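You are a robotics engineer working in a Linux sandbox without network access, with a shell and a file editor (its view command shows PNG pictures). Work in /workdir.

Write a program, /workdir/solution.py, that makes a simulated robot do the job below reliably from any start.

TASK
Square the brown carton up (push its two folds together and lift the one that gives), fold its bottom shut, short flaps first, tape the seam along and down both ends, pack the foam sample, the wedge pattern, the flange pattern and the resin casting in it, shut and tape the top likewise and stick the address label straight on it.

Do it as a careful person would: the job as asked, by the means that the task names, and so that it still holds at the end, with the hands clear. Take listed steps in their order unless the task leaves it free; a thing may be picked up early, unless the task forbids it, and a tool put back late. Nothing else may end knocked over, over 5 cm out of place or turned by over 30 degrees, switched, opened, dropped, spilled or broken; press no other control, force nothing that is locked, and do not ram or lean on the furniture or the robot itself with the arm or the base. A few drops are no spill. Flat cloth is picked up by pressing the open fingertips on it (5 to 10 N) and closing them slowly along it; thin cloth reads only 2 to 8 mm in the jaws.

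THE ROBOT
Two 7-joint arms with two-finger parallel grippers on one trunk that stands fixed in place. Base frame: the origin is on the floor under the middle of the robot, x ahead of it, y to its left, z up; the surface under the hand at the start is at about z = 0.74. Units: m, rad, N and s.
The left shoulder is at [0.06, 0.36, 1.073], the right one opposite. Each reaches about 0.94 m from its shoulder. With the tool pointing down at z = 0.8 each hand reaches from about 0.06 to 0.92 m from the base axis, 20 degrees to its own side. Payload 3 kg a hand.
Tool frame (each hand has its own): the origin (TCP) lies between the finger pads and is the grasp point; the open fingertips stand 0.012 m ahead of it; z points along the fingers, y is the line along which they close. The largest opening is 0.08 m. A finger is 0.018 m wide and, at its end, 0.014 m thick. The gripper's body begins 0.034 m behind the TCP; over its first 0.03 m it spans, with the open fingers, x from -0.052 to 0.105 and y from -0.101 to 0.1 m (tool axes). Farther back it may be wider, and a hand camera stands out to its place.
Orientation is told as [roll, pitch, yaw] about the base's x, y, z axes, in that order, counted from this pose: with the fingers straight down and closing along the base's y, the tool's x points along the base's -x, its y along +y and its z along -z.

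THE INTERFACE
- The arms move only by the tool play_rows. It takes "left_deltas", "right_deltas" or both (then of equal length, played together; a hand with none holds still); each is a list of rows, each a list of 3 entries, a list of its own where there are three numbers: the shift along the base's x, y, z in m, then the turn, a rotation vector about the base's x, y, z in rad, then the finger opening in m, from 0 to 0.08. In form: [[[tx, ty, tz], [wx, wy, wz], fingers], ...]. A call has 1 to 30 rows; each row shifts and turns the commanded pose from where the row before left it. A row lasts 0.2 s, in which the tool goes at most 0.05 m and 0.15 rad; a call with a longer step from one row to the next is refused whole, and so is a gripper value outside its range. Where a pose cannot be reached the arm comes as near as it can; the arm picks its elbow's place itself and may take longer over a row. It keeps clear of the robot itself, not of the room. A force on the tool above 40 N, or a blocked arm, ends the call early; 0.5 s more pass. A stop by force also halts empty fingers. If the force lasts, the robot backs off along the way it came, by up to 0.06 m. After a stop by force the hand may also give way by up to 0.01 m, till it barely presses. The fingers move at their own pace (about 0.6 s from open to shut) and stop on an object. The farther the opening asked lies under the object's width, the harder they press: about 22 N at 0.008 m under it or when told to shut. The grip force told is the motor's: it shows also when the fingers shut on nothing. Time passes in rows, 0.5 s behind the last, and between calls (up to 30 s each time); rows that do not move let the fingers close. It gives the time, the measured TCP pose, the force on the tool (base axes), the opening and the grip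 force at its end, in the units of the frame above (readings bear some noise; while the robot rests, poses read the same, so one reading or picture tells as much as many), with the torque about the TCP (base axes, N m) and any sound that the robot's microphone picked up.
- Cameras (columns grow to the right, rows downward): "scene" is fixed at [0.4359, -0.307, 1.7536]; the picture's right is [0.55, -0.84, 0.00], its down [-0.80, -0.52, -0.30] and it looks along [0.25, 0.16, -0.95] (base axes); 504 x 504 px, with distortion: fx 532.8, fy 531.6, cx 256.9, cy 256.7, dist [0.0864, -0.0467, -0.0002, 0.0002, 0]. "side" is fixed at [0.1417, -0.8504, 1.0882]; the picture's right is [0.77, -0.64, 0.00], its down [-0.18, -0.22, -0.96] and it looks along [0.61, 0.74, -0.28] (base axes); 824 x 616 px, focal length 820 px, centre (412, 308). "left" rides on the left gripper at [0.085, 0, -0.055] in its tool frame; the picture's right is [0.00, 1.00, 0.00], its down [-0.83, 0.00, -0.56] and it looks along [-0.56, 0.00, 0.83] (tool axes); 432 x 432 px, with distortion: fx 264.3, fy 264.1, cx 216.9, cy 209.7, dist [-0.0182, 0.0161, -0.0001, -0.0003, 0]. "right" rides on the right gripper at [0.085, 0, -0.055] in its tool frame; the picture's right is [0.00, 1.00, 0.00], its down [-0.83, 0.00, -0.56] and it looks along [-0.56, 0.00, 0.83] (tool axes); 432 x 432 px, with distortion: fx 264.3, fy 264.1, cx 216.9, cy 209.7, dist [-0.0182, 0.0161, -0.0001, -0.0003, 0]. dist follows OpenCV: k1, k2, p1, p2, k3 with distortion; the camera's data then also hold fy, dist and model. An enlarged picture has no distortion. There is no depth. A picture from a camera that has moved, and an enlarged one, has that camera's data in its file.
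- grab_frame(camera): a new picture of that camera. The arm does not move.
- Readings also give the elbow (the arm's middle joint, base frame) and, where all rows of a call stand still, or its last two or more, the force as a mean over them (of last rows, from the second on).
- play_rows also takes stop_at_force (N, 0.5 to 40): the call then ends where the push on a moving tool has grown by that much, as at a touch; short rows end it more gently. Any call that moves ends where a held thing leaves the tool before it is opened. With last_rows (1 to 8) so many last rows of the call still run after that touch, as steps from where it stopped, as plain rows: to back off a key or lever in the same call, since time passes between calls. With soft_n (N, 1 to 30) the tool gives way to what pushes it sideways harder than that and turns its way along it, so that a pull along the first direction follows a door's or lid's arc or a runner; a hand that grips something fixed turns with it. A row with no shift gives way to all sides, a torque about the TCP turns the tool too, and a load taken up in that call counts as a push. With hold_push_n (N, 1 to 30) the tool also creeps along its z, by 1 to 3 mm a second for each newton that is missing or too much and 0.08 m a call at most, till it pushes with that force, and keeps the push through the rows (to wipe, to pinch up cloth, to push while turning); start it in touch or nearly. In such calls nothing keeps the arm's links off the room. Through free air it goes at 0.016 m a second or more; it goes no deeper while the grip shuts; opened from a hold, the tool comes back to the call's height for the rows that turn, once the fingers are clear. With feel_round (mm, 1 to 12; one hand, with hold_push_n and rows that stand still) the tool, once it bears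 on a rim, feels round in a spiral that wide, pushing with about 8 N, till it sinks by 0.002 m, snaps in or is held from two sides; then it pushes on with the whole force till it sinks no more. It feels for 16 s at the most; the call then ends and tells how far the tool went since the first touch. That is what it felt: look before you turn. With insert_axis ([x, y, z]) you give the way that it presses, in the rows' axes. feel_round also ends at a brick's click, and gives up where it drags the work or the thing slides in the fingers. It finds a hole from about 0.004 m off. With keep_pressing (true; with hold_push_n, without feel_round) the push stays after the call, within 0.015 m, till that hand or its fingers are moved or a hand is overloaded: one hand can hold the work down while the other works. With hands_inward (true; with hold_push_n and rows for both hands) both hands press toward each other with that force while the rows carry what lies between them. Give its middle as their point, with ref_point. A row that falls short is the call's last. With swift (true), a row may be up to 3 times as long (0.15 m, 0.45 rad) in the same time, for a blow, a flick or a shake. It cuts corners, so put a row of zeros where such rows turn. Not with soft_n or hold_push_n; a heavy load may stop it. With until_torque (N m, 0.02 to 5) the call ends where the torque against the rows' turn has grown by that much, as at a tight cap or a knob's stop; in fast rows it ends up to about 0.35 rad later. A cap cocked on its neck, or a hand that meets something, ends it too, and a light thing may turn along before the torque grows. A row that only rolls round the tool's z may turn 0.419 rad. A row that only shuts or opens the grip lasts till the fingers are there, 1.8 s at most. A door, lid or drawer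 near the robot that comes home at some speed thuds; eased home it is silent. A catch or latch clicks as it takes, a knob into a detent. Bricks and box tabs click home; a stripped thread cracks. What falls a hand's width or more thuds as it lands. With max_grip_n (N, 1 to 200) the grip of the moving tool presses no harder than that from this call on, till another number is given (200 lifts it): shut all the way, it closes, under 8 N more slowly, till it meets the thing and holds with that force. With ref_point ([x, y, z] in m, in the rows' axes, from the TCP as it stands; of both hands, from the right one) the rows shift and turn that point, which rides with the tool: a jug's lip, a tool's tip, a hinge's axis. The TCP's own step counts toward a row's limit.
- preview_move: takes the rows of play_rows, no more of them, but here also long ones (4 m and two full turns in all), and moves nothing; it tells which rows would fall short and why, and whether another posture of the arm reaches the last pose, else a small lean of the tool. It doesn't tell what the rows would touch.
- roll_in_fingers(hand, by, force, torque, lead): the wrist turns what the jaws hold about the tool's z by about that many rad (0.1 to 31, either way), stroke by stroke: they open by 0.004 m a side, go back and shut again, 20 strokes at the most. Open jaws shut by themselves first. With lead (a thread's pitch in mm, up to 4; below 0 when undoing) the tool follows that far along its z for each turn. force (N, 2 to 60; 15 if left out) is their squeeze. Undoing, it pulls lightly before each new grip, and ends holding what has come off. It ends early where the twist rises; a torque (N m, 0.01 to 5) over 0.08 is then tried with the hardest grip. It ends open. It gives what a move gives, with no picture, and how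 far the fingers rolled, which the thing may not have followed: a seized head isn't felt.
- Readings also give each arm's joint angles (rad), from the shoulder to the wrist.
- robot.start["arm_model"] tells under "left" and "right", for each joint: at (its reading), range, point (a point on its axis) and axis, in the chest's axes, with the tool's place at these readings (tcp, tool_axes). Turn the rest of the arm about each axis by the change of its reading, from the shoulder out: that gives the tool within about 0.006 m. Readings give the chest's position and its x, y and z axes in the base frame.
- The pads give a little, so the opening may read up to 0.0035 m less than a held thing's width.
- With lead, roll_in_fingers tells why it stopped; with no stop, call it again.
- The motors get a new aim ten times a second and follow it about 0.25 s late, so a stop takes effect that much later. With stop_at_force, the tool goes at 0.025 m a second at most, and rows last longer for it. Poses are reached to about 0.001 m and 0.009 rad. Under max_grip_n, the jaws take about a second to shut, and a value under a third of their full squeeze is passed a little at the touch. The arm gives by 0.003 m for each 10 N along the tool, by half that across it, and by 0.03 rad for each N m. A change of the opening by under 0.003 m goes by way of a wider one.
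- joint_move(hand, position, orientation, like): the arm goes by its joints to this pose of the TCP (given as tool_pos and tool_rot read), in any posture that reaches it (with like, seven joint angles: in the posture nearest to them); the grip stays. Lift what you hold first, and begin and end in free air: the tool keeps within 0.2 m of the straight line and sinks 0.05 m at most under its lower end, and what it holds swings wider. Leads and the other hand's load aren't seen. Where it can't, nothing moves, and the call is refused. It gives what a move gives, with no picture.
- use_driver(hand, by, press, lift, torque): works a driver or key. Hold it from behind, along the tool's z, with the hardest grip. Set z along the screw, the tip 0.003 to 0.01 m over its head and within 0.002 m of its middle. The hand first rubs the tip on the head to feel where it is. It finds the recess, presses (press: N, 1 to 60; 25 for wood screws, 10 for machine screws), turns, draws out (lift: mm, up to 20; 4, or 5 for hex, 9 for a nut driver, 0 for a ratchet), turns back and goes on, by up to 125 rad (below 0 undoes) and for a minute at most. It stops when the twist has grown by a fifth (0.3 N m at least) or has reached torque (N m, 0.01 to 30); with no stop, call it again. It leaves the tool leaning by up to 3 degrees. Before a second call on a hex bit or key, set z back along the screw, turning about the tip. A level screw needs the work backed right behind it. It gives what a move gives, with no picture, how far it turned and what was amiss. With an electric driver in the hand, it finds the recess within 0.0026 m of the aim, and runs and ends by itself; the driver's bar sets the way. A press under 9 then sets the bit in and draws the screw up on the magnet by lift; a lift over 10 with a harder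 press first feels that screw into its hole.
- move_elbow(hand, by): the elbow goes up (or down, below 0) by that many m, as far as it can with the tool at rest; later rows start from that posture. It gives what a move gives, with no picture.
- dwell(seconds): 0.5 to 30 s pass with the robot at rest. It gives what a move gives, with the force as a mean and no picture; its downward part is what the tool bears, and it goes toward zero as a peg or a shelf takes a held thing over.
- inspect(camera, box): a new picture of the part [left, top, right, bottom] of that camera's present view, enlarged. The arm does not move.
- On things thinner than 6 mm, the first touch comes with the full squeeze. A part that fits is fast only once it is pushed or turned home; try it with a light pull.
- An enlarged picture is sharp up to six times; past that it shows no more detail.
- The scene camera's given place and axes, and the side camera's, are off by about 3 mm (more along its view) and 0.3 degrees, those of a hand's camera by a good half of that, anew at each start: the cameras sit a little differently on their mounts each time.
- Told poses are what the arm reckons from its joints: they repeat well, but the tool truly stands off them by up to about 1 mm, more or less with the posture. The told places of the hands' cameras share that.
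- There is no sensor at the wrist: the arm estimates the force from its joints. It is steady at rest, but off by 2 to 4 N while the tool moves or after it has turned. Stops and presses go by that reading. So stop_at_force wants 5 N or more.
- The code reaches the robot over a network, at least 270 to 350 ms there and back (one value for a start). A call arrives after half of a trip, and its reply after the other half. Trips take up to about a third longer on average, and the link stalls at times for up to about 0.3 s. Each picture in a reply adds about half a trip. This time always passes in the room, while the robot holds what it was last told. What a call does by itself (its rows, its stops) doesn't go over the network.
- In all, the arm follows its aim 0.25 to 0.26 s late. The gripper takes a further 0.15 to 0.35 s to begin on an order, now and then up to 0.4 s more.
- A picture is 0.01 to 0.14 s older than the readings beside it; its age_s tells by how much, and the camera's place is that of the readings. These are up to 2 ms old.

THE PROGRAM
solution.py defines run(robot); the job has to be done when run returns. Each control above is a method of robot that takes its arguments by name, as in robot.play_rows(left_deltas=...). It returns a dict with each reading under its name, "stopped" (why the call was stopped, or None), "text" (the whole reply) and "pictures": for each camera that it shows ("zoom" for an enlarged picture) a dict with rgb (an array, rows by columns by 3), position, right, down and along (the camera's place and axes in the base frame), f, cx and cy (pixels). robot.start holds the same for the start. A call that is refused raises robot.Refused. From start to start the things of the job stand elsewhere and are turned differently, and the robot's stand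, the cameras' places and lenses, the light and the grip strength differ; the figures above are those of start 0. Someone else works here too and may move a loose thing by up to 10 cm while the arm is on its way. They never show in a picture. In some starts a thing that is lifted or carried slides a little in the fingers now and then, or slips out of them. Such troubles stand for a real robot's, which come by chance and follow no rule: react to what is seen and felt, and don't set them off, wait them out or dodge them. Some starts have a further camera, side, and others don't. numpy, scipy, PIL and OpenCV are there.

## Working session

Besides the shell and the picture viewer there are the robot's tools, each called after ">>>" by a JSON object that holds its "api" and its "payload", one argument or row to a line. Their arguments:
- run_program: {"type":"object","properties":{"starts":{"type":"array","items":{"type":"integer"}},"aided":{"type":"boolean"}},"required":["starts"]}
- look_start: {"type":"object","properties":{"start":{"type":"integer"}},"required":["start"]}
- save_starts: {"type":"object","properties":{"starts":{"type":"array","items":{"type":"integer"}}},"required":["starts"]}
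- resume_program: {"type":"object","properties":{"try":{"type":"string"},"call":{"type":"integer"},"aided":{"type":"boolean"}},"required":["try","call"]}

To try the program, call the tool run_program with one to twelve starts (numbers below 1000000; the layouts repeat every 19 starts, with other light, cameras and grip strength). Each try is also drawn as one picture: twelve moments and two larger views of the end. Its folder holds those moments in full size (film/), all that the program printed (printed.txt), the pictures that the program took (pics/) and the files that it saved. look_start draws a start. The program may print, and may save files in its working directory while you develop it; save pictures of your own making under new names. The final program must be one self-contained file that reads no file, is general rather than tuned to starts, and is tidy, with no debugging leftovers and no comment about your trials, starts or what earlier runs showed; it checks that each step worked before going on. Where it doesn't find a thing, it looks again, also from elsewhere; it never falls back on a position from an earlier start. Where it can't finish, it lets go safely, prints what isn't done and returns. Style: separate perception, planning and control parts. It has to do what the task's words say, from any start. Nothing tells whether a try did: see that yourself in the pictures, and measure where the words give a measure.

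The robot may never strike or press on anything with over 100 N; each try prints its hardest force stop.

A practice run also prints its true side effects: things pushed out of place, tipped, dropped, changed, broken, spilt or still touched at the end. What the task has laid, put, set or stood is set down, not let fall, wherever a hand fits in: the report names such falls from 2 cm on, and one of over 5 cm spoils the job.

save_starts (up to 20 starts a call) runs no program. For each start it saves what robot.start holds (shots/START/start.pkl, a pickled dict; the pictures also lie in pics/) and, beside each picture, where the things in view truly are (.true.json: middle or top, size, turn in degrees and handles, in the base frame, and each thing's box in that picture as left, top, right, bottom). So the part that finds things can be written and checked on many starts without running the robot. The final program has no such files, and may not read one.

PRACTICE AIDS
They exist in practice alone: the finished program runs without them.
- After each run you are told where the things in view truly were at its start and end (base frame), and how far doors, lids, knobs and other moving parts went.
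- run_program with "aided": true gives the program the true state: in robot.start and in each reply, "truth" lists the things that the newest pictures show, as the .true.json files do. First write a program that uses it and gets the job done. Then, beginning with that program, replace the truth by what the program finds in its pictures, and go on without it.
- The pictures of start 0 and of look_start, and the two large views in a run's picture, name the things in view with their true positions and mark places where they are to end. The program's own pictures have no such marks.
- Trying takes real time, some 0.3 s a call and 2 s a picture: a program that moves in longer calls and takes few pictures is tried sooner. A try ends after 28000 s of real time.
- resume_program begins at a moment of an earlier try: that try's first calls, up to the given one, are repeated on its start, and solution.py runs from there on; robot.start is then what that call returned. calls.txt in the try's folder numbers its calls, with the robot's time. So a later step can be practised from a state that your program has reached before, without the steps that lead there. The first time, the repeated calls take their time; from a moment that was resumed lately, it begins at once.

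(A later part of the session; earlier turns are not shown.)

```bash
cd /workdir && cat src/2b_finders.py src/3b_layout.py
```

```text
# ======================================================================
# Perception: finding and checking the things
# ======================================================================

PLACE_SPREAD = (0.02, 0.02, 15)


class Found(NamedTuple):
    place: Place
    state: np.ndarray            # angles of walls or flaps
    score: float


def level_grid(xs, ys, height=0.0):
    return np.stack(np.meshgrid(xs, ys, [height], indexing="ij"), -1)[:, :, 0]


def locate(views, colour, shape, states=((),), near=None, area=None,
           yaws=range(0, 360, 15), least=0.55, spacing=5.0):
    """Find shape(state) at the expected place or else anywhere in the area; None if not there."""
    def model(values):
        return placed(shape(values[3:]))(values)

    def attempt(guesses):
        spread = PLACE_SPREAD + (20,) * len(states[0])
        return best_fit(views, colour, model, guesses, spread, least, spacing=spacing)

    fits = [attempt([(*near, *state) for state in states])] if near else []
    if area and not (fits and fits[0] and fits[0].score > 0.75):
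        for state in states:
            parts = shape(state)
            marks = [(colour, inner_points(parts, 150 if len(parts) > 2 else 40))]
            fits.append(attempt([(*place, *state)
                                 for place in search(views, marks, area, yaws, 0.01, keep=2)]))
    best = max(filter(None, fits), key=lambda f: f.score, default=None)
    return best and Found(Place(*best.values[:2], wrap(best.values[2])), best.values[3:], best.score)


def rigid(parts):
    """The shape and the states of a thing that has no moving parts."""
    return lambda _: parts, [()]


def find_table(views, things):
    """The table's edges, and the foot of the board with its brown drawings."""
    xs, ys = np.arange(0.2, 1.2, 0.005), np.arange(-0.7, 0.7, 0.005)
    grid = level_grid(xs, ys, TABLE)
    bare = evidence(views, "pale", grid) > 0.2

    def run_of(shares):
        first = last = shares.argmax()
        while first > 0 and shares[first - 1] > 0.15:
            first -= 1
        while last < len(shares) - 1 and shares[last + 1] > 0.15:
            last += 1
        return first, last

    front = xs[run_of(bare[xs < 0.7][:, ys < 0.25].mean(1))[0]]
    left = ys[ys > 0.1][run_of(bare[(xs > front) & (xs < front + 0.3)][:, ys > 0.1].mean(0))[1]]
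    for view in views:
        view.hide(things, margin=8)
    brown = (evidence(views, "card", grid) > 0.2)[:, ys < 0.05].sum(1) >= 3
    beyond = xs[brown & (xs > front + 0.3)]
    return Table(front, left, beyond[0] - 0.04 if len(beyond) else front + 0.38)


def lying_shape(state):
    return lying_carton(max(state[0], 0.5))


def find_flat_carton(views, area, near=None):
    """The flat or partly opened carton; the slots between its flaps tell its two ends apart."""
    found = locate(views, "card", lying_shape, [(2,)], near, area, range(0, 180, 10))
    if found is None or found.state[0] > 8:
        return found
    slot = np.array([(WIDTH - LENGTH / 2, side * y, 0.011)
                     for side in (-1, 1) for y in np.arange(0.06, 0.12, 0.005)])

    def dullest(place):
        lines = place.to_base(slot + X * np.arange(-0.012, 0.013, 0.002)[:, None, None])
        dips = []
        for view in views:
            pixels = view.project(lines)
            light = view.read(view.map("light"), pixels)[:, view.read(view.clear, pixels).min(0) > 0.99]
            dips += list(light[3:-3].min(0) / np.median(light, axis=0))
        return np.mean(dips) if dips else 0.9

    turned = Place(*found.place.to_base(X * 2 * FLAT_MIDDLE)[:2], wrap(found.place.yaw + 180))
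    if dullest(turned) < dullest(found.place):
        return locate(views, "card", lying_shape, [(2,)], turned)
    return found


def find_item(views, item, near=None, area=None):
    yaws = [0] if item.round else range(0, 360, 30)
    return locate(views, item.colour, *rigid(item.parts), near, area, yaws, spacing=2.5)


def handle_at(views, gun):
    """From -1 to 1, whether the views show the gun's handle at this place."""
    return evidence(views, "red", gun.to_base(inner_points([GUN_HANDLE], 60))).mean()


def find_gun(views, area):
    ring = prism(oval(0.046, 0.046, centre=GUN_ROLL.mean(0)[:2], corners=16), 0.053, 0.053)
    marks = [("red", inner_points([GUN_HANDLE], 30)), ("tape", ring)]
    guesses = [place for place in search(views, marks, area, range(-180, 180, 10), 0.008, keep=6)
               if handle_at(views, place) > 0.1]
    fits = [fit(views, "gun", placed([GUN_HANDLE, GUN_ROLL]), guess, PLACE_SPREAD, spacing=3.0)
            for guess in guesses]
    rated = [(f.score + handle_at(views, Place(*f.values)), Place(*f.values[:2], wrap(f.values[2])))
             for f in fits if f.score > 0.45 and f.count > 30]
    return max(rated)[1] if rated and max(rated)[0] > 1.0 else None


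def find_label(views, area):
    """The place of the label: its dark feeder is found first, and then which way the label lies on it."""
    rim = level_grid(np.arange(-0.025, 0.08, 0.015), (-0.05, 0.05), FEEDER_HEIGHT).reshape(-1, 3)
    rear = level_grid((0.07,), np.arange(-0.03, 0.031, 0.015), FEEDER_HEIGHT).reshape(-1, 3)
    paper = level_grid(np.arange(-0.05, 0.051, 0.02), (-0.031, 0.031), FEEDER_HEIGHT).reshape(-1, 3)
    guesses = []
    for place in search(views, [("dark", np.vstack([rim, rear])), ("pale", paper)], area,
                        range(-90, 91, 10), 0.006):
        feeder = fit(views, "dark", placed([FEEDER]), place, PLACE_SPREAD, spacing=3.0)
        if feeder.score > 0.35:
            middle = Place(*feeder.values).to_base(FEEDER.mean(0))
            guesses += [Place(*(middle - heading(yaw) * FEEDER.mean(0)[0])[:2], wrap(yaw))
                        for yaw in feeder.values[2] + vec(0, 90, -90)]
    best = best_fit(views, "pale", placed([LABEL + Z * FEEDER_HEIGHT]), guesses, (0.005, 0.005, 4), 0.55,
                    reaches=(5, 4, 3, 3), spacing=3.0)
    return best and Place(*best.values)


def handle_seen(view, tool, guess=(0, 0, 0)):
    """Slip, depth and side shift of the gun's handle, as the holding hand's camera sees them."""
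    front = block((-0.036, *GUN_HANDLE.min(0)[1:]), (0.04, *GUN_HANDLE.max(0)[1:]))

    def model(values):
        return [tool.carry(gun_hold(values[0], 0, values[1], values[2]).carry(front))]

    guesses = [(guess[0] + slip, *guess[1:]) for slip in (0, -6, 6, -12, 12, -18, 18)]
    best = best_fit([view], "red", model, guesses, (10, 0.004, 0.003), 0.4,
                    reaches=(24, 16, 10, 6, 4, 4))
    return best and best.values


def gun_seen(view, tool, slip, deeper):
    """How far the gun has slid along its handle, as the other hand's camera sees it."""
    def model(values):
        hold = gun_hold(*values)
        return [tool.carry(hold.carry(part)) for part in (GUN_HANDLE, GUN_ROLL)]

    best = best_fit([view], "gun", model, [(slip, 0, deeper, 0)], (1, 0.01, 0.002, 0.003), 0.3,
                    spacing=3.0)
    return best and best.values


def label_seen(view, tool):
    """The label's pose in the frame of the tool that holds it."""
    def model(values):
        return [tool.carry(label_hold(*values).carry(LABEL))]

    guesses = [(12, turn, 0, 0) for turn in (0, -10, 10, -20, 20)]
    best = best_fit([view], "pale", model, guesses, (6, 10, 0.006, 0.006), 0.4, spacing=3.0)
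    return best and label_hold(*best.values)


def find_stuck_label(views, place, near):
    """The label on the shut carton, in the carton's frame."""
    def model(values):
        return [place.to_base(LABEL @ spin(Z, values[2]).T + vec(*values[:2], 2 * SHUT))]

    guesses = [(near[0] + dx, near[1], turn) for dx in (0, -0.015, 0.015) for turn in (0, -12, 12)]
    best = best_fit(views, "pale", model, guesses, PLACE_SPREAD, 0.5, spacing=3.0)
    return best and best.values


def tape_tint(view, place, line):
    """How the colour beside a line in the seam's plane differs from that of the bare card farther out."""
    def colour(*offsets):
        points = place.to_base(line[:, None] + Y * vec(*offsets)[:, None])
        return np.median(np.log(view.read(view.rgb, view.project(points)) + 2), axis=1)

    bare = colour(-0.055, -0.048, -0.041, 0.041, 0.048, 0.055)
    return np.stack([colour(-0.012, -0.009, -0.006), colour(0.006, 0.009, 0.012)]) - bare


def tape_cover(views, place, top):
    """The share of the seam under tape, and the lengths of the left and the right tail."""
    depths = np.arange(0.008, 0.041, 0.004)
    seam, tails = [], []
    for view, side in zip(views, (-1, 1)):
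        tint = tape_tint(view, place, np.array([(side * x, 0, top) for x in np.arange(0.005, 0.105, 0.01)]))
        seam.append((tint[..., 0] - tint[..., 2]).min(0) > 0.3)
        tint = tape_tint(view, place, np.array([(side * END, 0, top - depth) for depth in depths]))
        tail = np.linalg.norm(tint, axis=-1).min(0) > 0.25
        tails.append(depths[tail].max() if tail[:3].sum() >= 2 else 0.0)
    return np.mean(seam), *tails


def packed_span(view, place, item):
    """From where to where along the carton the item lies inside it; None if it doesn't."""
    xs = np.arange(-0.106, 0.107, 0.004)
    grid = level_grid(xs, np.arange(-0.076, 0.077, 0.004), FLOOR + 0.02)
    counts = (evidence([view], item.colour, place.to_base(grid)) > 0.2).sum(1)
    return (xs[counts >= 2].min(), xs[counts >= 2].max()) if counts[counts >= 2].sum() > 25 else None


# ======================================================================
# Planning: places and grasps that keep clear of the other things
# ======================================================================

def skin(parts, spacing=0.012):
    """Points on the bounding blocks of the parts."""
    clouds = []
    for part in parts:
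        lo, hi = part.min(0), part.max(0)
        grid = np.stack(np.meshgrid(*[np.linspace(a, b, int((b - a) / spacing) + 2)
                                      for a, b in zip(lo, hi)]), -1).reshape(-1, 3)
        clouds.append(grid[((grid == lo) | (grid == hi)).any(1)])
    return np.vstack(clouds)


@functools.lru_cache(maxsize=None)
def hand_skin(opening=0.05):
    return skin(hand_parts(opening))


def underside(*clouds):
    """The lowest point over each square centimetre."""
    points = np.vstack(clouds)
    points = points[np.argsort(points[:, 2])]
    cells = np.round(points[:, :2] / 0.01).astype(int) @ (1000, 1)
    return points[np.unique(cells, return_index=True)[1]]


def swept(stroke):
    return underside(*[pose.carry(hand_skin()) for pair in stroke for pose in pair if pose])


def clearance(points, boxes):
    return min(box.gap(points) for box in boxes)


def board_boxes(table):
    """The instruction board, which leans back."""
    return [Box(Place(table.back + 0.25 * z, -0.37, 0), vec(0, -0.35, -1), vec(1, 0.35, z + 0.05))
            for z in np.arange(0, 0.35, 0.05)]


def carton_box(place):
    """The open carton with its long flaps bent outward."""
    return [Box(place, vec(-END, -SIDE - 0.045, -1), vec(END, SIDE + 0.045, SHUT + STILTS))]


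FLAT_SKIN = skin([np.vstack(lying_carton(2))])


def roomiest(places, cloud, boxes, liked):
    """The place nearest to the liked one at which the cloud keeps clear."""
    def worth(place):
        return (min(clearance(place.to_base(cloud), boxes), 0.02) - 0.08 * place.distance(liked)
                - 0.0002 * abs(place.yaw - liked.yaw))
    return max(places, key=worth)


def places_within(xs, ys, yaws, least_x):
    """Places on a grid, none nearer than least_x."""
    return [Place(x, y, yaw) for x in sorted({max(x, least_x) for x in np.arange(*xs, 0.015)})
            for y in np.arange(*ys, 0.015) for yaw in yaws]


class Layout(NamedTuple):
    """Where the carton is squared, turned over and worked on, and the room that this takes."""
    squaring: Place
    turning: Place
    work: Place
    room: np.ndarray


def work_yaw(place):
    """The right wrist can hold the tape gun only at some angle to the line from its shoulder."""
    return min(-107, bearing(place.origin - SHOULDERS["right"]) - 131)


def plan_layout(table, boxes):
    stand, lay, upright = map(carrying_strokes, (STAND_UP, LAY_DOWN, SET_UPRIGHT))
    lying = skin([block((-END, -STILTS, 0), (END, STILTS, 0.01))])
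    nominal = Place(0.58, -0.125, -107)

    squaring_room = underside(FLAT_SKIN, swept(sum(squaring_strokes(), [])),
                              swept(stand[0] + stand[1]) + X * 0.03)
    turning_room = underside(lying, swept(lay[1] + lay[2] + upright[0] + upright[1]))
    early_room = underside(lying * (1, SIDE / STILTS, 1),
                           swept(stand[2] + lay[0] + upright[2] + flaring_stroke()
                                 + long_flap_stroke(nominal, STILTS, 0, 0)))
    late_room = swept(short_flap_stroke(SHUT, 120) + long_flap_stroke(nominal, SHUT, -34, -28)
                      + sum(taping_strokes(2 * SHUT, gun_hold()), []))

    squaring = roomiest(places_within((0.485, 0.65), (-0.30, -0.18), (-85, -92, -99), table.front + 0.1),
                        squaring_room, boxes, Place(0.6, -0.24, -92))
    turning = roomiest(places_within((0.485, 0.61), (-0.315, -0.16), (-97,), table.front + 0.095),
                       turning_room, boxes, Place(0.57, -0.21, -97))
    options = [place._replace(yaw=work_yaw(place))
               for place in places_within((0.52, 0.61), (-0.2, -0.11), (0,), table.front + 0.095)]
    work = roomiest([place for place in options if far_flap_lean(place, SHUT, -28) < 0.55] or options,
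                    underside(early_room, late_room), boxes, nominal)
    room = underside(squaring.to_base(squaring_room), turning.to_base(turning_room), work.to_base(early_room))
    return Layout(squaring, turning, work, room)


def plan_drag(start, goal, boxes):
    """Base frame: where the next drag toward the goal ends, and its stroke."""
    turn = wrap(goal.yaw - start.yaw)
    shares = np.ceil(abs(turn) / 50 + 1e-6)
    yaw = wrap(start.yaw + turn / shares)
    middle = goal.to_base(X * FLAT_MIDDLE) - heading(yaw) * FLAT_MIDDLE
    shifts = (0,) if shares == 1 else (0, -0.03, 0.03)
    ends = [Place(middle[0] + dx, middle[1] + dy, yaw) for dx in shifts for dy in shifts]

    def worth(end, radius):
        way = [start.toward(end, share).to_base(FLAT_SKIN) for share in np.linspace(0.2, 1, 5)]
        return (min(clearance(np.vstack(way), boxes), 0.01)
                + min(clearance(swept(drag_stroke(start, end, radius)[::3]), boxes), 0.01))

    end, radius = max(itertools.product(ends, (0.165, 0.14, 0.115)), key=lambda option: worth(*option))
    return end, drag_stroke(start, end, radius)


def plan_labelling(table, boxes, label, work):
    """A place for the shut carton that leaves the left hand room to take the label."""
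    picking = swept(sum(label_pick_stroke(label), []))
    cloud = swept(sum(carrying_strokes(SHIFT), []) + labelling_stroke(label_hold()))

    def leaves_room(place):
        return Box(place, vec(-END, -SIDE, -1), vec(END, SIDE, 2 * SHUT)).gap(picking) > 0.02

    if leaves_room(work):
        return work
    options = places_within((0.5, 0.61), (-0.33, -0.14), (-100,), table.front + 0.1)
    return roomiest(list(filter(leaves_room, options)) or options, cloud, boxes, work)


class Grasp(NamedTuple):
    hand: str
    pose: Pose                   # in the item's frame
    held: Pose                   # the same once the item has settled between the pads
    room: float


def hand_room(hand, pose, boxes):
    """The clearance of a hand that comes down to this pose; below all else if it is out of reach."""
    if not (reachable(hand, pose) and reachable(hand, pose.up(0.2))):
        return -1.0
    return clearance(pose.carry(hand_skin(pose.grip)), boxes)


def plan_grasp(item, place, boxes, hands, leans, rolls=(0,), shifts=(0,)):
    """The grasp from above with the most room; plain ones and earlier hands are preferred."""
    options = []
    for hand, lean, roll, shift, margin in itertools.product(hands, leans, rolls, shifts, (0.024, 0.014)):
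        for turn in range(0, 360, 30 if item.round else 180):
            held = Pose(vec(item.grip_at + shift * item.slack, 0, item.hi[2] - 0.001),
                        tipped(heading(turn), lean, heading(turn)), min(item.width + margin, 0.08))
            pose = held._replace(p=held.p - Z * item.width / 3 * abs(sin(roll)),
                                 R=spin(heading(turn), roll) @ held.R)
            room = hand_room(hand, pose.at(place), boxes)
            yaw, middle = twist(hand, pose.at(place))
            liking = (min(room, 0.008) + 0.2 * margin - 0.002 * hands.index(hand) - 0.002 * abs(shift)
                      - 0.0001 * abs(lean) - 0.0004 * abs(roll)
                      - 1e-5 * abs(yaw - middle + 90 * SIDES[hand]))
            options.append((liking, Grasp(hand, pose, held, room)))
    return max(options, key=lambda option: option[0])[1]


def plan_parking(item, place, grasp, lean, table, boxes, later=(), room=None):
    """A free spot out of the room, from which the left hand can take the item once the later obstacles stand."""
    spots = [Place(x, y, yaw) for x in np.arange(table.front + 0.05, 0.82, 0.02)
             for y in np.arange(-0.06, table.left - 0.045, 0.02) for yaw in range(0, 360, 45)]
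    spots.sort(key=lambda spot: spot.distance(place) + 0.0002 * abs(wrap(spot.yaw - place.yaw)))
    body = skin([np.vstack(item.parts)])
    for gap in (0.045, 0.03, 0.015):
        for spot in spots:
            if (clearance(spot.to_base(body), [*boxes, *later]) > gap
                    and spot.to_base(body)[:, 0].min() > table.front + 0.005
                    and (room is None or Box.about(spot, item.parts).gap(room) > 0.02)
                    and hand_room(grasp.hand, grasp.held.at(spot), boxes) > 0.005
                    and plan_grasp(item, spot, [*boxes, *later], ("left",), (lean,)).room > 0.005):
                return spot
    return None
```

```bash
cd /workdir && cat src/3_planning.py
```

```text
# ======================================================================
# Planning: strokes
# ======================================================================
# A stroke is a list of (left, right) tool poses, in which None keeps a hand still.
# Unless a function says otherwise, its poses are in the carton's frame.

SHOULDERS = {"left": vec(0.06, 0.36, 1.073), "right": vec(0.06, -0.36, 1.073)}
SIDES = {"left": 1, "right": -1}
REACH = 0.705                    # from the shoulder to the wrist
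CAMERA, CAMERA_TILT = vec(0.085, 0, -0.055), 34.0


def alone(hand, *poses):
    return [(pose, None) if hand == "left" else (None, pose) for pose in poses]


def at(place, stroke):
    return [tuple(pose and pose.at(place) for pose in pair) for pair in stroke]


def slow(pair, rows):
    return tuple(pose.slow(rows) for pose in pair)


def raised(pair, height):
    return tuple(pose.up(height) for pose in pair)


def stretch(hand, pose):
    """How far the wrist has to be from the shoulder."""
    fingers = pose.R[:, 2]
    wrist = pose.p - 0.21 * fingers - SHOULDERS[hand]
    return np.linalg.norm(wrist - 0.088 * unit(wrist - fingers * (wrist @ fingers)))


def twist(hand, pose):
    """The tool's yaw, counted so that it never wraps within the wrist's range, and that range's middle."""
    middle = bearing(pose.p - SHOULDERS[hand]) - 45 * SIDES[hand]
    turn = pose.R @ DOWN
    yaw = bearing((turn[0, 0] + turn[1, 1], turn[1, 0] - turn[0, 1]))
    return middle + wrap(yaw - middle), middle


def reachable(hand, pose):
    yaw, middle = twist(hand, pose)
    return stretch(hand, pose) < REACH and abs(yaw - middle) < 150


def least_lean(hand, place, pose_for, leans):
    """The first of the leans at which the hand reaches its pose, else the last."""
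    return next((lean for lean in leans if stretch(hand, pose_for(lean).at(place)) < REACH), leans[-1])


def tipped(toward, lean, camera=None):
    """Fingers leaning from straight down toward a side; the camera trails unless given."""
    return frame(toward * sin(lean) - Z * cos(lean), -toward if camera is None else camera)


def fingertip(point, R, grip, edge=(-0.009, 0, 0.012)):
    """The pose that puts this edge of the fingertips at the point."""
    return Pose(point - R @ edge, R, grip)


def looking(target, azimuth, elevation, distance):
    """The pose from which a hand's camera looks at the target."""
    direction = heading(azimuth) * cos(elevation) - Z * sin(elevation)
    R = spin(Z, azimuth) @ spin(Y, elevation + CAMERA_TILT - 90) @ DOWN
    return Pose(target - direction * distance - R @ CAMERA, R)


def survey_poses(x):
    """Base frame: both cameras looking down on the table at this distance from the robot."""
    return tuple(looking(vec(x, y, TABLE), 0, 72, 0.53).jaws(0.08) for y in (0.12, -0.44))


def carton_view_poses(place, height):
    """Base frame: each camera sees its own end of the carton and the near wall."""
    target = place.to_base(Z * height)
    yaw = np.clip(place.yaw, -115, -85)
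    return tuple(looking(target, yaw + turn, 50, 0.44).jaws(0.08) for turn in (38, 142))


def inside_view_poses(place):
    """Base frame: the left camera over the open carton, and the right one well aside."""
    return (Pose(vec(0, -0.03, 0.35), tipped(Y, 16, Y), 0.08).at(place),
            looking(place.to_base(Z * 0.08), place.yaw + 165, 45, 0.56))


def drag_stroke(start, end, radius):
    """Base frame: both hands press on the flat carton and slide it from start to end."""
    angle = -90 - start.toward(end, 0.5).yaw
    span = min(radius / max(abs(cos(angle)), 0.01), 0.105 / max(abs(sin(angle)), 0.01))

    def pressing(hand):
        inward = heading(angle) * SIDES[hand]
        point = X * FLAT_MIDDLE - inward * span
        point[2] = 0.0045 + 0.0056 * np.clip((point[0] + LENGTH / 2) / WIDTH, 0, 1)

        def pose_for(lean):
            return fingertip(point, tipped(inward, lean), 0.0, (0.009, 0, 0.012))

        return pose_for(max(least_lean(hand, place, lambda lean: pose_for(lean).up(0.05),
                                       (6, 10, 14, 18, 22)) for place in (start, end)))

    pair = tuple(map(pressing, HANDS))
    stroke = at(start, [raised(pair, 0.13), raised(pair, 0.05), slow(raised(pair, 0.006), 4),
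                        slow(pair, 3)])
    steps = int(max(abs(wrap(end.yaw - start.yaw)) / 3.5, start.distance(end) / 0.01)) + 1
    for share in np.linspace(0, 1, steps + 1)[1:]:
        stroke += at(start.toward(end, share), [pair])
    return stroke + at(end, [slow(pair, 2), slow(raised(pair, 0.01), 2), raised(pair, 0.1)])


def squaring_strokes(start=2.0, tip=0.0045):
    """Squeeze the folds together and lift the right one, then bend the walls past square."""
    def stop(lean, squeeze):
        point = vec(squeeze - LENGTH / 2, 0, 0.001 + 0.018 * sin(lean))
        return fingertip(point, tipped(X, lean), 0.05)

    def fold(angle, squeeze=0.0, press=0.0):
        point = vec(LENGTH / 2 + WIDTH * cos(angle) - squeeze, 0, tip + WIDTH * sin(angle) - press)
        return fingertip(point, tipped(-X, 15, -Y), 0.018, (0, -0.009, 0.012))

    def press(angle):
        return np.interp(angle, (30, 60, 80, 105, 130), (0, 0.002, 0.004, 0.004, 0.002))

    def lifting(angle):
        return (stop(np.interp(angle, (25, 55), (5, 25)),
                     np.interp(angle, (10, 30, 50, 70, 90), (0.009, 0.004, 0.002, -0.002, -0.016))),
                fold(angle, np.interp(angle, (10, 30, 70, 90), (0.009, 0.004, 0.001, 0)), press(angle)))

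    apart = stop(5, -0.011), fold(start, -0.011)
    angles = [a for a in (3, 4, 6, 8, 11, 14, 17, 20, *range(25, 91, 5)) if a > start]
    lift = [raised(apart, 0.045), slow(raised(apart, 0.01), 4), slow(apart, 3),
            slow((stop(5, 0), fold(start)), 2), slow(lifting(start), 3)] + list(map(lifting, angles))
    aside = lift[-1][0]
    bend = alone("left", aside.shifted(vec(-0.03, 0, 0.01)), aside.shifted(vec(-0.12, 0, 0.14)))
    bend += alone("right", *[fold(a, 0, press(a)) for a in np.linspace(94, 132, 9)],
                  *[fold(a, 0, press(a) * (a > 75)) for a in np.linspace(132, 68, 13)],
                  fold(64).shifted(vec(0.004, 0, 0.008)).slow(3),
                  fold(64).shifted(vec(0.03, 0, 0.03)).slow(3))
    return [raised(apart, 0.13)], lift, bend


class Turn(NamedTuple):
    """A turn of the carton about its length, clamped between the hands by its end walls."""
    before: float                # heights of its middle
    after: float
    grip: tuple                  # from its middle, away from the robot and up
    roll: float                  # of the hands at first, away from the robot
    sweep: float


STAND_UP = Turn(SIDE, STILTS, (0, 0.01), -45, 90)
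LAY_DOWN = Turn(STILTS, SIDE, (0, 0.015), 55, -90)
SET_UPRIGHT = Turn(SIDE, SHUT + 0.001, (0.012, 0.02), 58, -90)
SHIFT = Turn(SHUT, SHUT, (0, 0.02), 0, 0)


def carrying_strokes(turn):
    """Taking hold, turning on the spot and letting go."""
    def clamp(share, gap, lift=0.0, rows=1):
        angle = turn.sweep * share
        height = turn.before * cos(angle) + turn.after * abs(sin(angle)) + lift
        point = Z * height + spin(X, -angle) @ vec(0, *turn.grip)
        return tuple(fingertip(point - side * X * (END + gap),
                               spin(X, -turn.roll - angle) @ tipped(side * X, 50), 0.05).slow(rows)
                     for side in (1, -1))

    take = [clamp(0, 0.06, 0.14), clamp(0, 0.05, 0.05), clamp(0, 0.045, 0, 3), clamp(0, 0.025, 0, 2),
            clamp(0, -0.004, 0, 7), clamp(0, -0.004, 0.015, 2)]
    roll = [clamp(share, -0.004, 0.015) for share in np.linspace(0, 1, 13 if turn.sweep else 2)]
    leave = [clamp(1, -0.004, 0.015), clamp(1, -0.004, -0.0005, 3), clamp(1, -0.004, -0.0005, 2),
             clamp(1, 0.006, 0, 3), clamp(1, 0.04, 0.02), clamp(1, 0.06, 0.14)]
    return take, roll, leave


def carrying_stroke(turn, start, pivot, end):
    """Base frame: the whole way, with the turn made at the pivot."""
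    take, roll, leave = carrying_strokes(turn)

    def glide(pair, source, goal):
        steps = int(max(source.distance(goal) / 0.02, abs(wrap(goal.yaw - source.yaw)) / 4)) + 1
        return [at(source.toward(goal, k / steps), [pair])[0] for k in range(1, steps)]

    return (at(start, take) + glide(roll[0], start, pivot) + at(pivot, roll)
            + glide(roll[-1], pivot, end) + at(end, leave))


def on_flap(R, grip, hinge, inward, fold, radius, press):
    """The pose in which the fingertips bear on the outside of a flap."""
    along = Z * cos(fold) + inward * sin(fold)
    outward = Z * sin(fold) - inward * cos(fold)
    extent = np.abs(outward @ R[:, :2]) @ (0.009, grip / 2 + 0.014)
    return fingertip(hinge + along * radius + outward * (CARD + extent - press), R, grip, (0, 0, 0.012))


def short_flap_stroke(middle, overbend):
    """Both short flaps are bent in past square, so that they stay low."""
    inset = 0.03 if middle == STILTS else 0.055

    def pair(fold, press=0.0025):
        lean = np.interp(fold, (90, 130), (40, 30))
        radius = np.interp(fold, (60, 90, 130), (0.052, 0.045, 0.036))
        return tuple(on_flap(tipped(side * X, lean, -Y), 0.0,
                             vec(-side * LENGTH / 2, -inset, middle + SHORT_HINGE),
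                             side * X, fold, radius, press) for side in (1, -1))

    return ([raised(pair(0, -0.07), 0.1), raised(pair(0, -0.05), 0.02), slow(pair(0, -0.008), 2)]
            + [pair(fold) for fold in (*range(0, 91, 9), *np.linspace(97, overbend, 6))]
            + [pair(fold, 0) for fold in np.linspace(overbend - 10, 60, 7)]
            + [raised(pair(20, 0), 0.02), raised(pair(0, -0.03), 0.1)])


def far_flap_pose(middle, start, lean, fold, press=0.002):
    """The left hand behind the far flap; while the flap leans out, the fingers' side bears on its edge."""
    slope = np.interp(fold, (start, 80), (lean, 0))
    R = frame(vec(0.05, slope, -1), Y)
    hinge = vec(0, WIDTH / 2, middle + LONG_HINGE)
    if np.radians(fold) < np.arctan(slope):
        edge = hinge + Y * (CARD - press) + FLAP * (Z * cos(fold) - Y * sin(fold))
        return fingertip(edge + R[:, 2] * 0.02, R, 0.0)
    radius = np.interp(fold, (0, 50, 90), (0.06, 0.051, 0.044))
    return on_flap(R, 0.0, hinge, -Y, fold, radius, press)


def far_flap_lean(place, middle, start):
    return least_lean("left", place,
                      lambda lean: far_flap_pose(middle, start, lean, start, -0.014).up(0.04),
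                      np.arange(0, 0.8, 0.03))


def long_flap_stroke(place, middle, near, far):
    """The left hand holds the short flaps down while the right folds the near flap, then folds the far one."""
    def holding(lean):
        return Pose(vec(0, 0.045, middle + SHORT_HINGE + CARD - 0.001), frame(X * lean - Z, Y), 0.08)

    def near_flap(fold, press=0.002):
        radius = np.interp(fold, (0, 50, 90), (0.062, 0.052, 0.044))
        return on_flap(tipped(Y, 58), 0.04, vec(0, -WIDTH / 2, middle + LONG_HINGE), Y, fold, radius, press)

    def folds(start):
        return *np.arange(start, 46, 5), *range(52, 91, 7)

    def far_flap(fold, press=0.002):
        return far_flap_pose(middle, far, lean, fold, press)

    hold = holding(least_lean("left", place, lambda k: holding(k).up(0.115), np.arange(0, 0.3, 0.03)))
    lean = far_flap_lean(place, middle, far)
    brace = fingertip(vec(0, -SIDE, middle + 0.033), tipped(Y, 56), 0.05)
    back = (88, 76, 64, 52, 40)
    aside = Pose(vec(0.13, -0.15 + 0.07 * sin(min(near, 0)), middle + 0.15), tipped(Y, 30))
    stroke = [(hold.shifted(vec(-0.05, 0, 0.15)), aside),
              (hold.up(0.11), near_flap(near, -0.025)), (hold.up(0.05).slow(3), near_flap(near, -0.008))]
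    stroke += alone("left", hold.slow(5))
    stroke += alone("right", *map(near_flap, folds(near)), near_flap(90, 0.004))
    stroke += alone("left", hold.up(0.05).slow(3), hold.up(0.115), far_flap(far, -0.014).up(0.04),
                    far_flap(far, -0.014), far_flap(far, -0.004))
    stroke += alone("right", *[near_flap(fold, 0) for fold in back], near_flap(30, -0.015),
                    brace.shifted(vec(0, -0.015, 0.03)), brace.shifted(-Y * 0.01), brace.slow(3))
    stroke += alone("left", *map(far_flap, folds(far)), far_flap(90, 0.003),
                    *[far_flap(fold, 0) for fold in back])
    return stroke + [(far_flap(35, -0.015).up(0.06), brace.shifted(-Y * 0.02)), (None, aside)]


def flaring_stroke():
    """The long flaps of the open top are bent outward, to let a hand in."""
    hinge = vec(0, WIDTH / 2, SHUT + LONG_HINGE)

    def far(angle, gap):
        R = frame(vec(0.15, 0.05 + 0.38 * np.radians(angle), -1), Y)
        point = hinge + 0.057 * (Z * cos(angle) + Y * sin(angle)) - Y * gap
        return fingertip(point, R, 0.03, (0.009, 0, 0.012))

    def near(angle, gap):
        along, lean = Z * cos(angle) - Y * sin(angle), tipped(Y, 42)
        point = along * FLAP + lean[:, 2] * 0.02 if angle < 42 else along * 0.06
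        return fingertip(hinge * (1, -1, 1) + point + Y * gap, spin(Z, 24) @ lean, 0.0,
                         (0.009, 0.014, 0.012))

    def pair(share, gap=0.0):
        return far(58 * share, gap), near(68 * share, gap)

    first = far(0, 0.01).shifted(vec(-0.05, 0, 0.09)), near(0, 0).shifted(vec(0.1, -0.01, 0.09))
    return ([first, raised(pair(0, 0.01), 0.045), slow(pair(0, 0.01), 2), pair(0, 0.002)]
            + [pair(share) for share in (*np.linspace(0.09, 1, 11), *np.linspace(0.85, 0.22, 5))]
            + [raised(pair(0.22), 0.06), (None, first[1].shifted(X * 0.08))])


def gun_at(x, z, tilt):
    """The gun's pose with its roller in the seam's plane; its handle is upright at a tilt of 40."""
    along = X * sin(40 - tilt) - Z * cos(40 - tilt)
    R = np.column_stack([along, np.cross(-Y, along), -Y])
    return Pose(vec(x, 0, z) - R @ GUN_ROLLER, R)


def gun_way(place, top):
    """Base frame: tool poses that bring the gun from level to upright beside the carton.

    Its weight stays in the plane of the jaws, so that it does not twist in them.
    """
    via = vec(0.58, -0.5, 1.03)
    ready = gun_at(END + 0.07, top, 53).holding(gun_hold()).at(place)
    yaw = place.yaw + 256
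    way = [Pose(via, spin(Z, 87) @ DOWN)]
    for share in np.linspace(0, 1, 10)[1:]:
        R = spin(Z, 100 + (yaw - 100) * share ** 2) @ spin(Y, 90 * share) @ spin(Z, -13) @ DOWN
        way.append(Pose(via + share * (ready.p - via), R))
    return way + [ready]


class Taping(NamedTuple):
    """The strokes that lay one strip of tape, in their order."""
    hold_flaps: list
    anchor: list
    onto_top: list
    along_top: list
    hold_carton: list
    down_end: list
    cut: list


def taping_strokes(top, hold, extra=0.0):
    """The roller goes up the right end, along the seam and down the left end; extra presses harder."""
    def gun(x, z, tilt, rows=1):
        return gun_at(x, top + z, tilt).holding(hold).slow(rows)

    def blade_clear(tilt):
        return max(ROLLER_RADIUS, (gun_at(0, 0, tilt).carry(GUN_BLADE))[0] - 0.001)

    wall, ride, steep, last = ROLLER_RADIUS - 0.007 - extra, 0.007 - extra / 2, 72, -36
    flaps = fingertip(vec(-0.09, 0, top), tipped(X, 50), 0.06, (0.009, 0, 0.012))
    finger = Pose(vec(-0.02, 0.05, top + 0.012), frame(-Z, Y), 0.0)
    over = [finger.shifted(vec(-0.36, -0.01, 0.24)), finger.shifted(vec(-0.16, 0.01, 0.2)), finger.up(0.12)]

    hold_flaps = alone("left", flaps.shifted(vec(-0.05, 0, 0.15)), flaps.up(0.07), flaps.up(0.05).slow(2),
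                       flaps.slow(8), flaps.up(-0.005).slow(3))
    anchor = alone("right", gun(END + 0.035, -0.04, steep), gun(END + 0.017, -0.04, steep, 2),
                   gun(END + wall, -0.04, steep, 4), gun(END + wall, -0.04, steep, 2),
                   gun(END + wall, -0.005, steep, 7))
    onto_top = alone("right", *[gun(END + radius * cos(angle), radius * sin(angle), min(steep, 119 - angle), 2)
                                for angle, radius in ((15, wall + 0.002), (35, 0.008), (60, 0.009), (90, 0.0095))],
                     gun(END - 0.02, ride + 0.001, 25, 3), gun(END - 0.06, ride, 22, 4))
    onto_top += alone("left", flaps.shifted(vec(-0.02, 0, 0.03)).slow(2), flaps.shifted(vec(-0.12, 0, 0.14)), over[0])
    along_top = alone("right", gun(-END, ride, 22, 14),
                      *[gun(-END - 0.009 * sin(angle), 0.009 * cos(angle), 22 - 47 * angle / 90, 2)
                        for angle in range(15, 91, 15)], gun(-END - 0.014, -0.006, last, 3))
    hold_carton = alone("left", *over[1:], finger.up(0.025), finger.slow(3), finger.up(-0.006).slow(3))
    down_end = alone("right", gun(-END - wall + 0.001, -0.006, last, 3), gun(-END - wall + 0.001, -0.04, last, 7),
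                     gun(-END - wall + 0.001, -0.04, last, 2), gun(-END - ROLLER_RADIUS, -0.04, last, 2))
    down_end += alone("left", finger.up(0.02).slow(2), *over[::-1])
    cut = alone("right", *[gun(-END - blade_clear(tilt), -0.04, tilt) for tilt in range(last + 6, 21, 6)],
                gun(-END - 0.04, -0.035, 18, 3), gun(-END - 0.06, 0.075, 30, 6),
                gun(END + 0.03, 0.07, 48, 8))
    return Taping(hold_flaps, anchor, onto_top, along_top, hold_carton, down_end, cut)


class Stowing(NamedTuple):
    """How an item goes in: the hand is as long as the carton, so it tilts to reach to either side."""
    name: str
    tilt: float                  # fingers toward the right end
    lean: float                  # fingers away from the robot
    push: Optional[tuple] = None  # tilt beside the item, then place and opening of the upright hand


PACKING = (Stowing("foam sample", -25, 12, (6, -0.005, 0.08)),
           Stowing("wedge pattern", 9, 5, (-21, 0.005, 0.08)),
           Stowing("flange pattern", 9, 5, (-21, -0.003, 0.0)),
           Stowing("resin casting", -12, 8))


def inside(tilt, lean, height, x=None):
    """The left hand in the open carton, as far to the side as its tilt allows."""
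    if x is None:
        x = np.sign(tilt) * (LENGTH / 2 - 0.004 - 0.1 * cos(tilt) + 0.034 * abs(sin(tilt)))
    R = spin(Y, -tilt) @ spin(X, lean) @ frame(-Z, Y)
    return Pose(vec(x, -np.interp(lean, (5, 12), (0.02, 0.011)), height), R)


def label_grasp(label):
    """Base frame: the left hand at the free end of the label on its feeder."""
    R = frame(X * cos(33) - Z * sin(33), Y)
    return Pose(vec(-LABEL_GRIP, 0, FEEDER_HEIGHT + 0.005), R, 0.03).at(label)


def label_pick_stroke(label):
    """Base frame: to the label's free end, and then off with it."""
    grasp, back = label_grasp(label), -heading(label.yaw)
    there = alone("left", grasp.shifted(back * 0.06 + Z * 0.16), grasp.shifted(back * 0.04 + Z * 0.05),
                  grasp.shifted(back * 0.035 + Z * 0.003).slow(4), grasp.slow(5), grasp.jaws(0.0).slow(5))
    away = alone("left", *[grasp.jaws(0.0).shifted(back * x + Z * z).slow(rows)
                           for x, z, rows in ((0.02, 0.02, 4), (0.07, 0.07, 5), (0.1, 0.16, 3))])
    return there, away


LABEL_SPOT = vec(-0.025, -0.0415, 2 * SHUT)      # its middle, on the near flap


def label_hover(hold, height):
    """The left hand with the label's far end at this height over its place, straight along the seam."""
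    R = frame(X * cos(20) - Z * sin(20), Y)
    R = spin(Z, -bearing(R @ hold.R[:, 0])) @ R
    far_end = LABEL_SPOT + X * LABEL_LENGTH / 2 + Z * height
    return Pose(far_end - R @ hold.carry(X * LABEL_LENGTH / 2), R, 0.0)


def dab(x, grip):
    """Right-hand poses that press once on the label."""
    pose = Pose(LABEL_SPOT + vec(x, 0, 0.0105), frame(vec(-0.15, 0, -1), X), grip)
    return [pose.up(0.014), pose.slow(3), pose]


def labelling_stroke(hold):
    """The far end goes down first and is pressed on; then the left hand lets go and the rest is pressed."""
    touch = label_hover(hold, 0.0)
    far_end = LABEL_SPOT + X * LABEL_LENGTH / 2
    span = far_end - touch.p
    lowered = [touch._replace(p=far_end - vec(np.sqrt(span[0] ** 2 + span[2] ** 2 - height ** 2), span[1], -height))
               for height in np.linspace(-span[2], 0.024, 4)]
    let_go = lowered[-1].up(0.003).jaws(0.012)
    first = dab(0.045, 0.03) + dab(0.022, 0.03)
    stroke = alone("left", touch.up(0.015), *[pose.slow(3) for pose in lowered])
    stroke += alone("right", first[0].up(0.1), *first)
    stroke += alone("left", let_go.slow(4), let_go.shifted(-X * 0.03).slow(6), Pose(let_go.p + vec(-0.1, 0, 0.12), tipped(X, 45, Y)))
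    return stroke + pressing_stroke()


def pressing_stroke():
    spots = np.linspace(0.047, -0.047, 5)
    poses = [pose for x in spots[1:] for pose in dab(x, 0.0) + dab(x, 0.0)[:1]]
    poses += [dab(spots[-1], 0.044)[0].slow(3)]
    poses += [pose for x in spots[::-1] for pose in dab(x, 0.044) + dab(x, 0.044)[:1]]
    return alone("right", dab(spots[1], 0.03)[0], dab(spots[1], 0.0)[0].slow(3), *poses, poses[-1].up(0.1))
```

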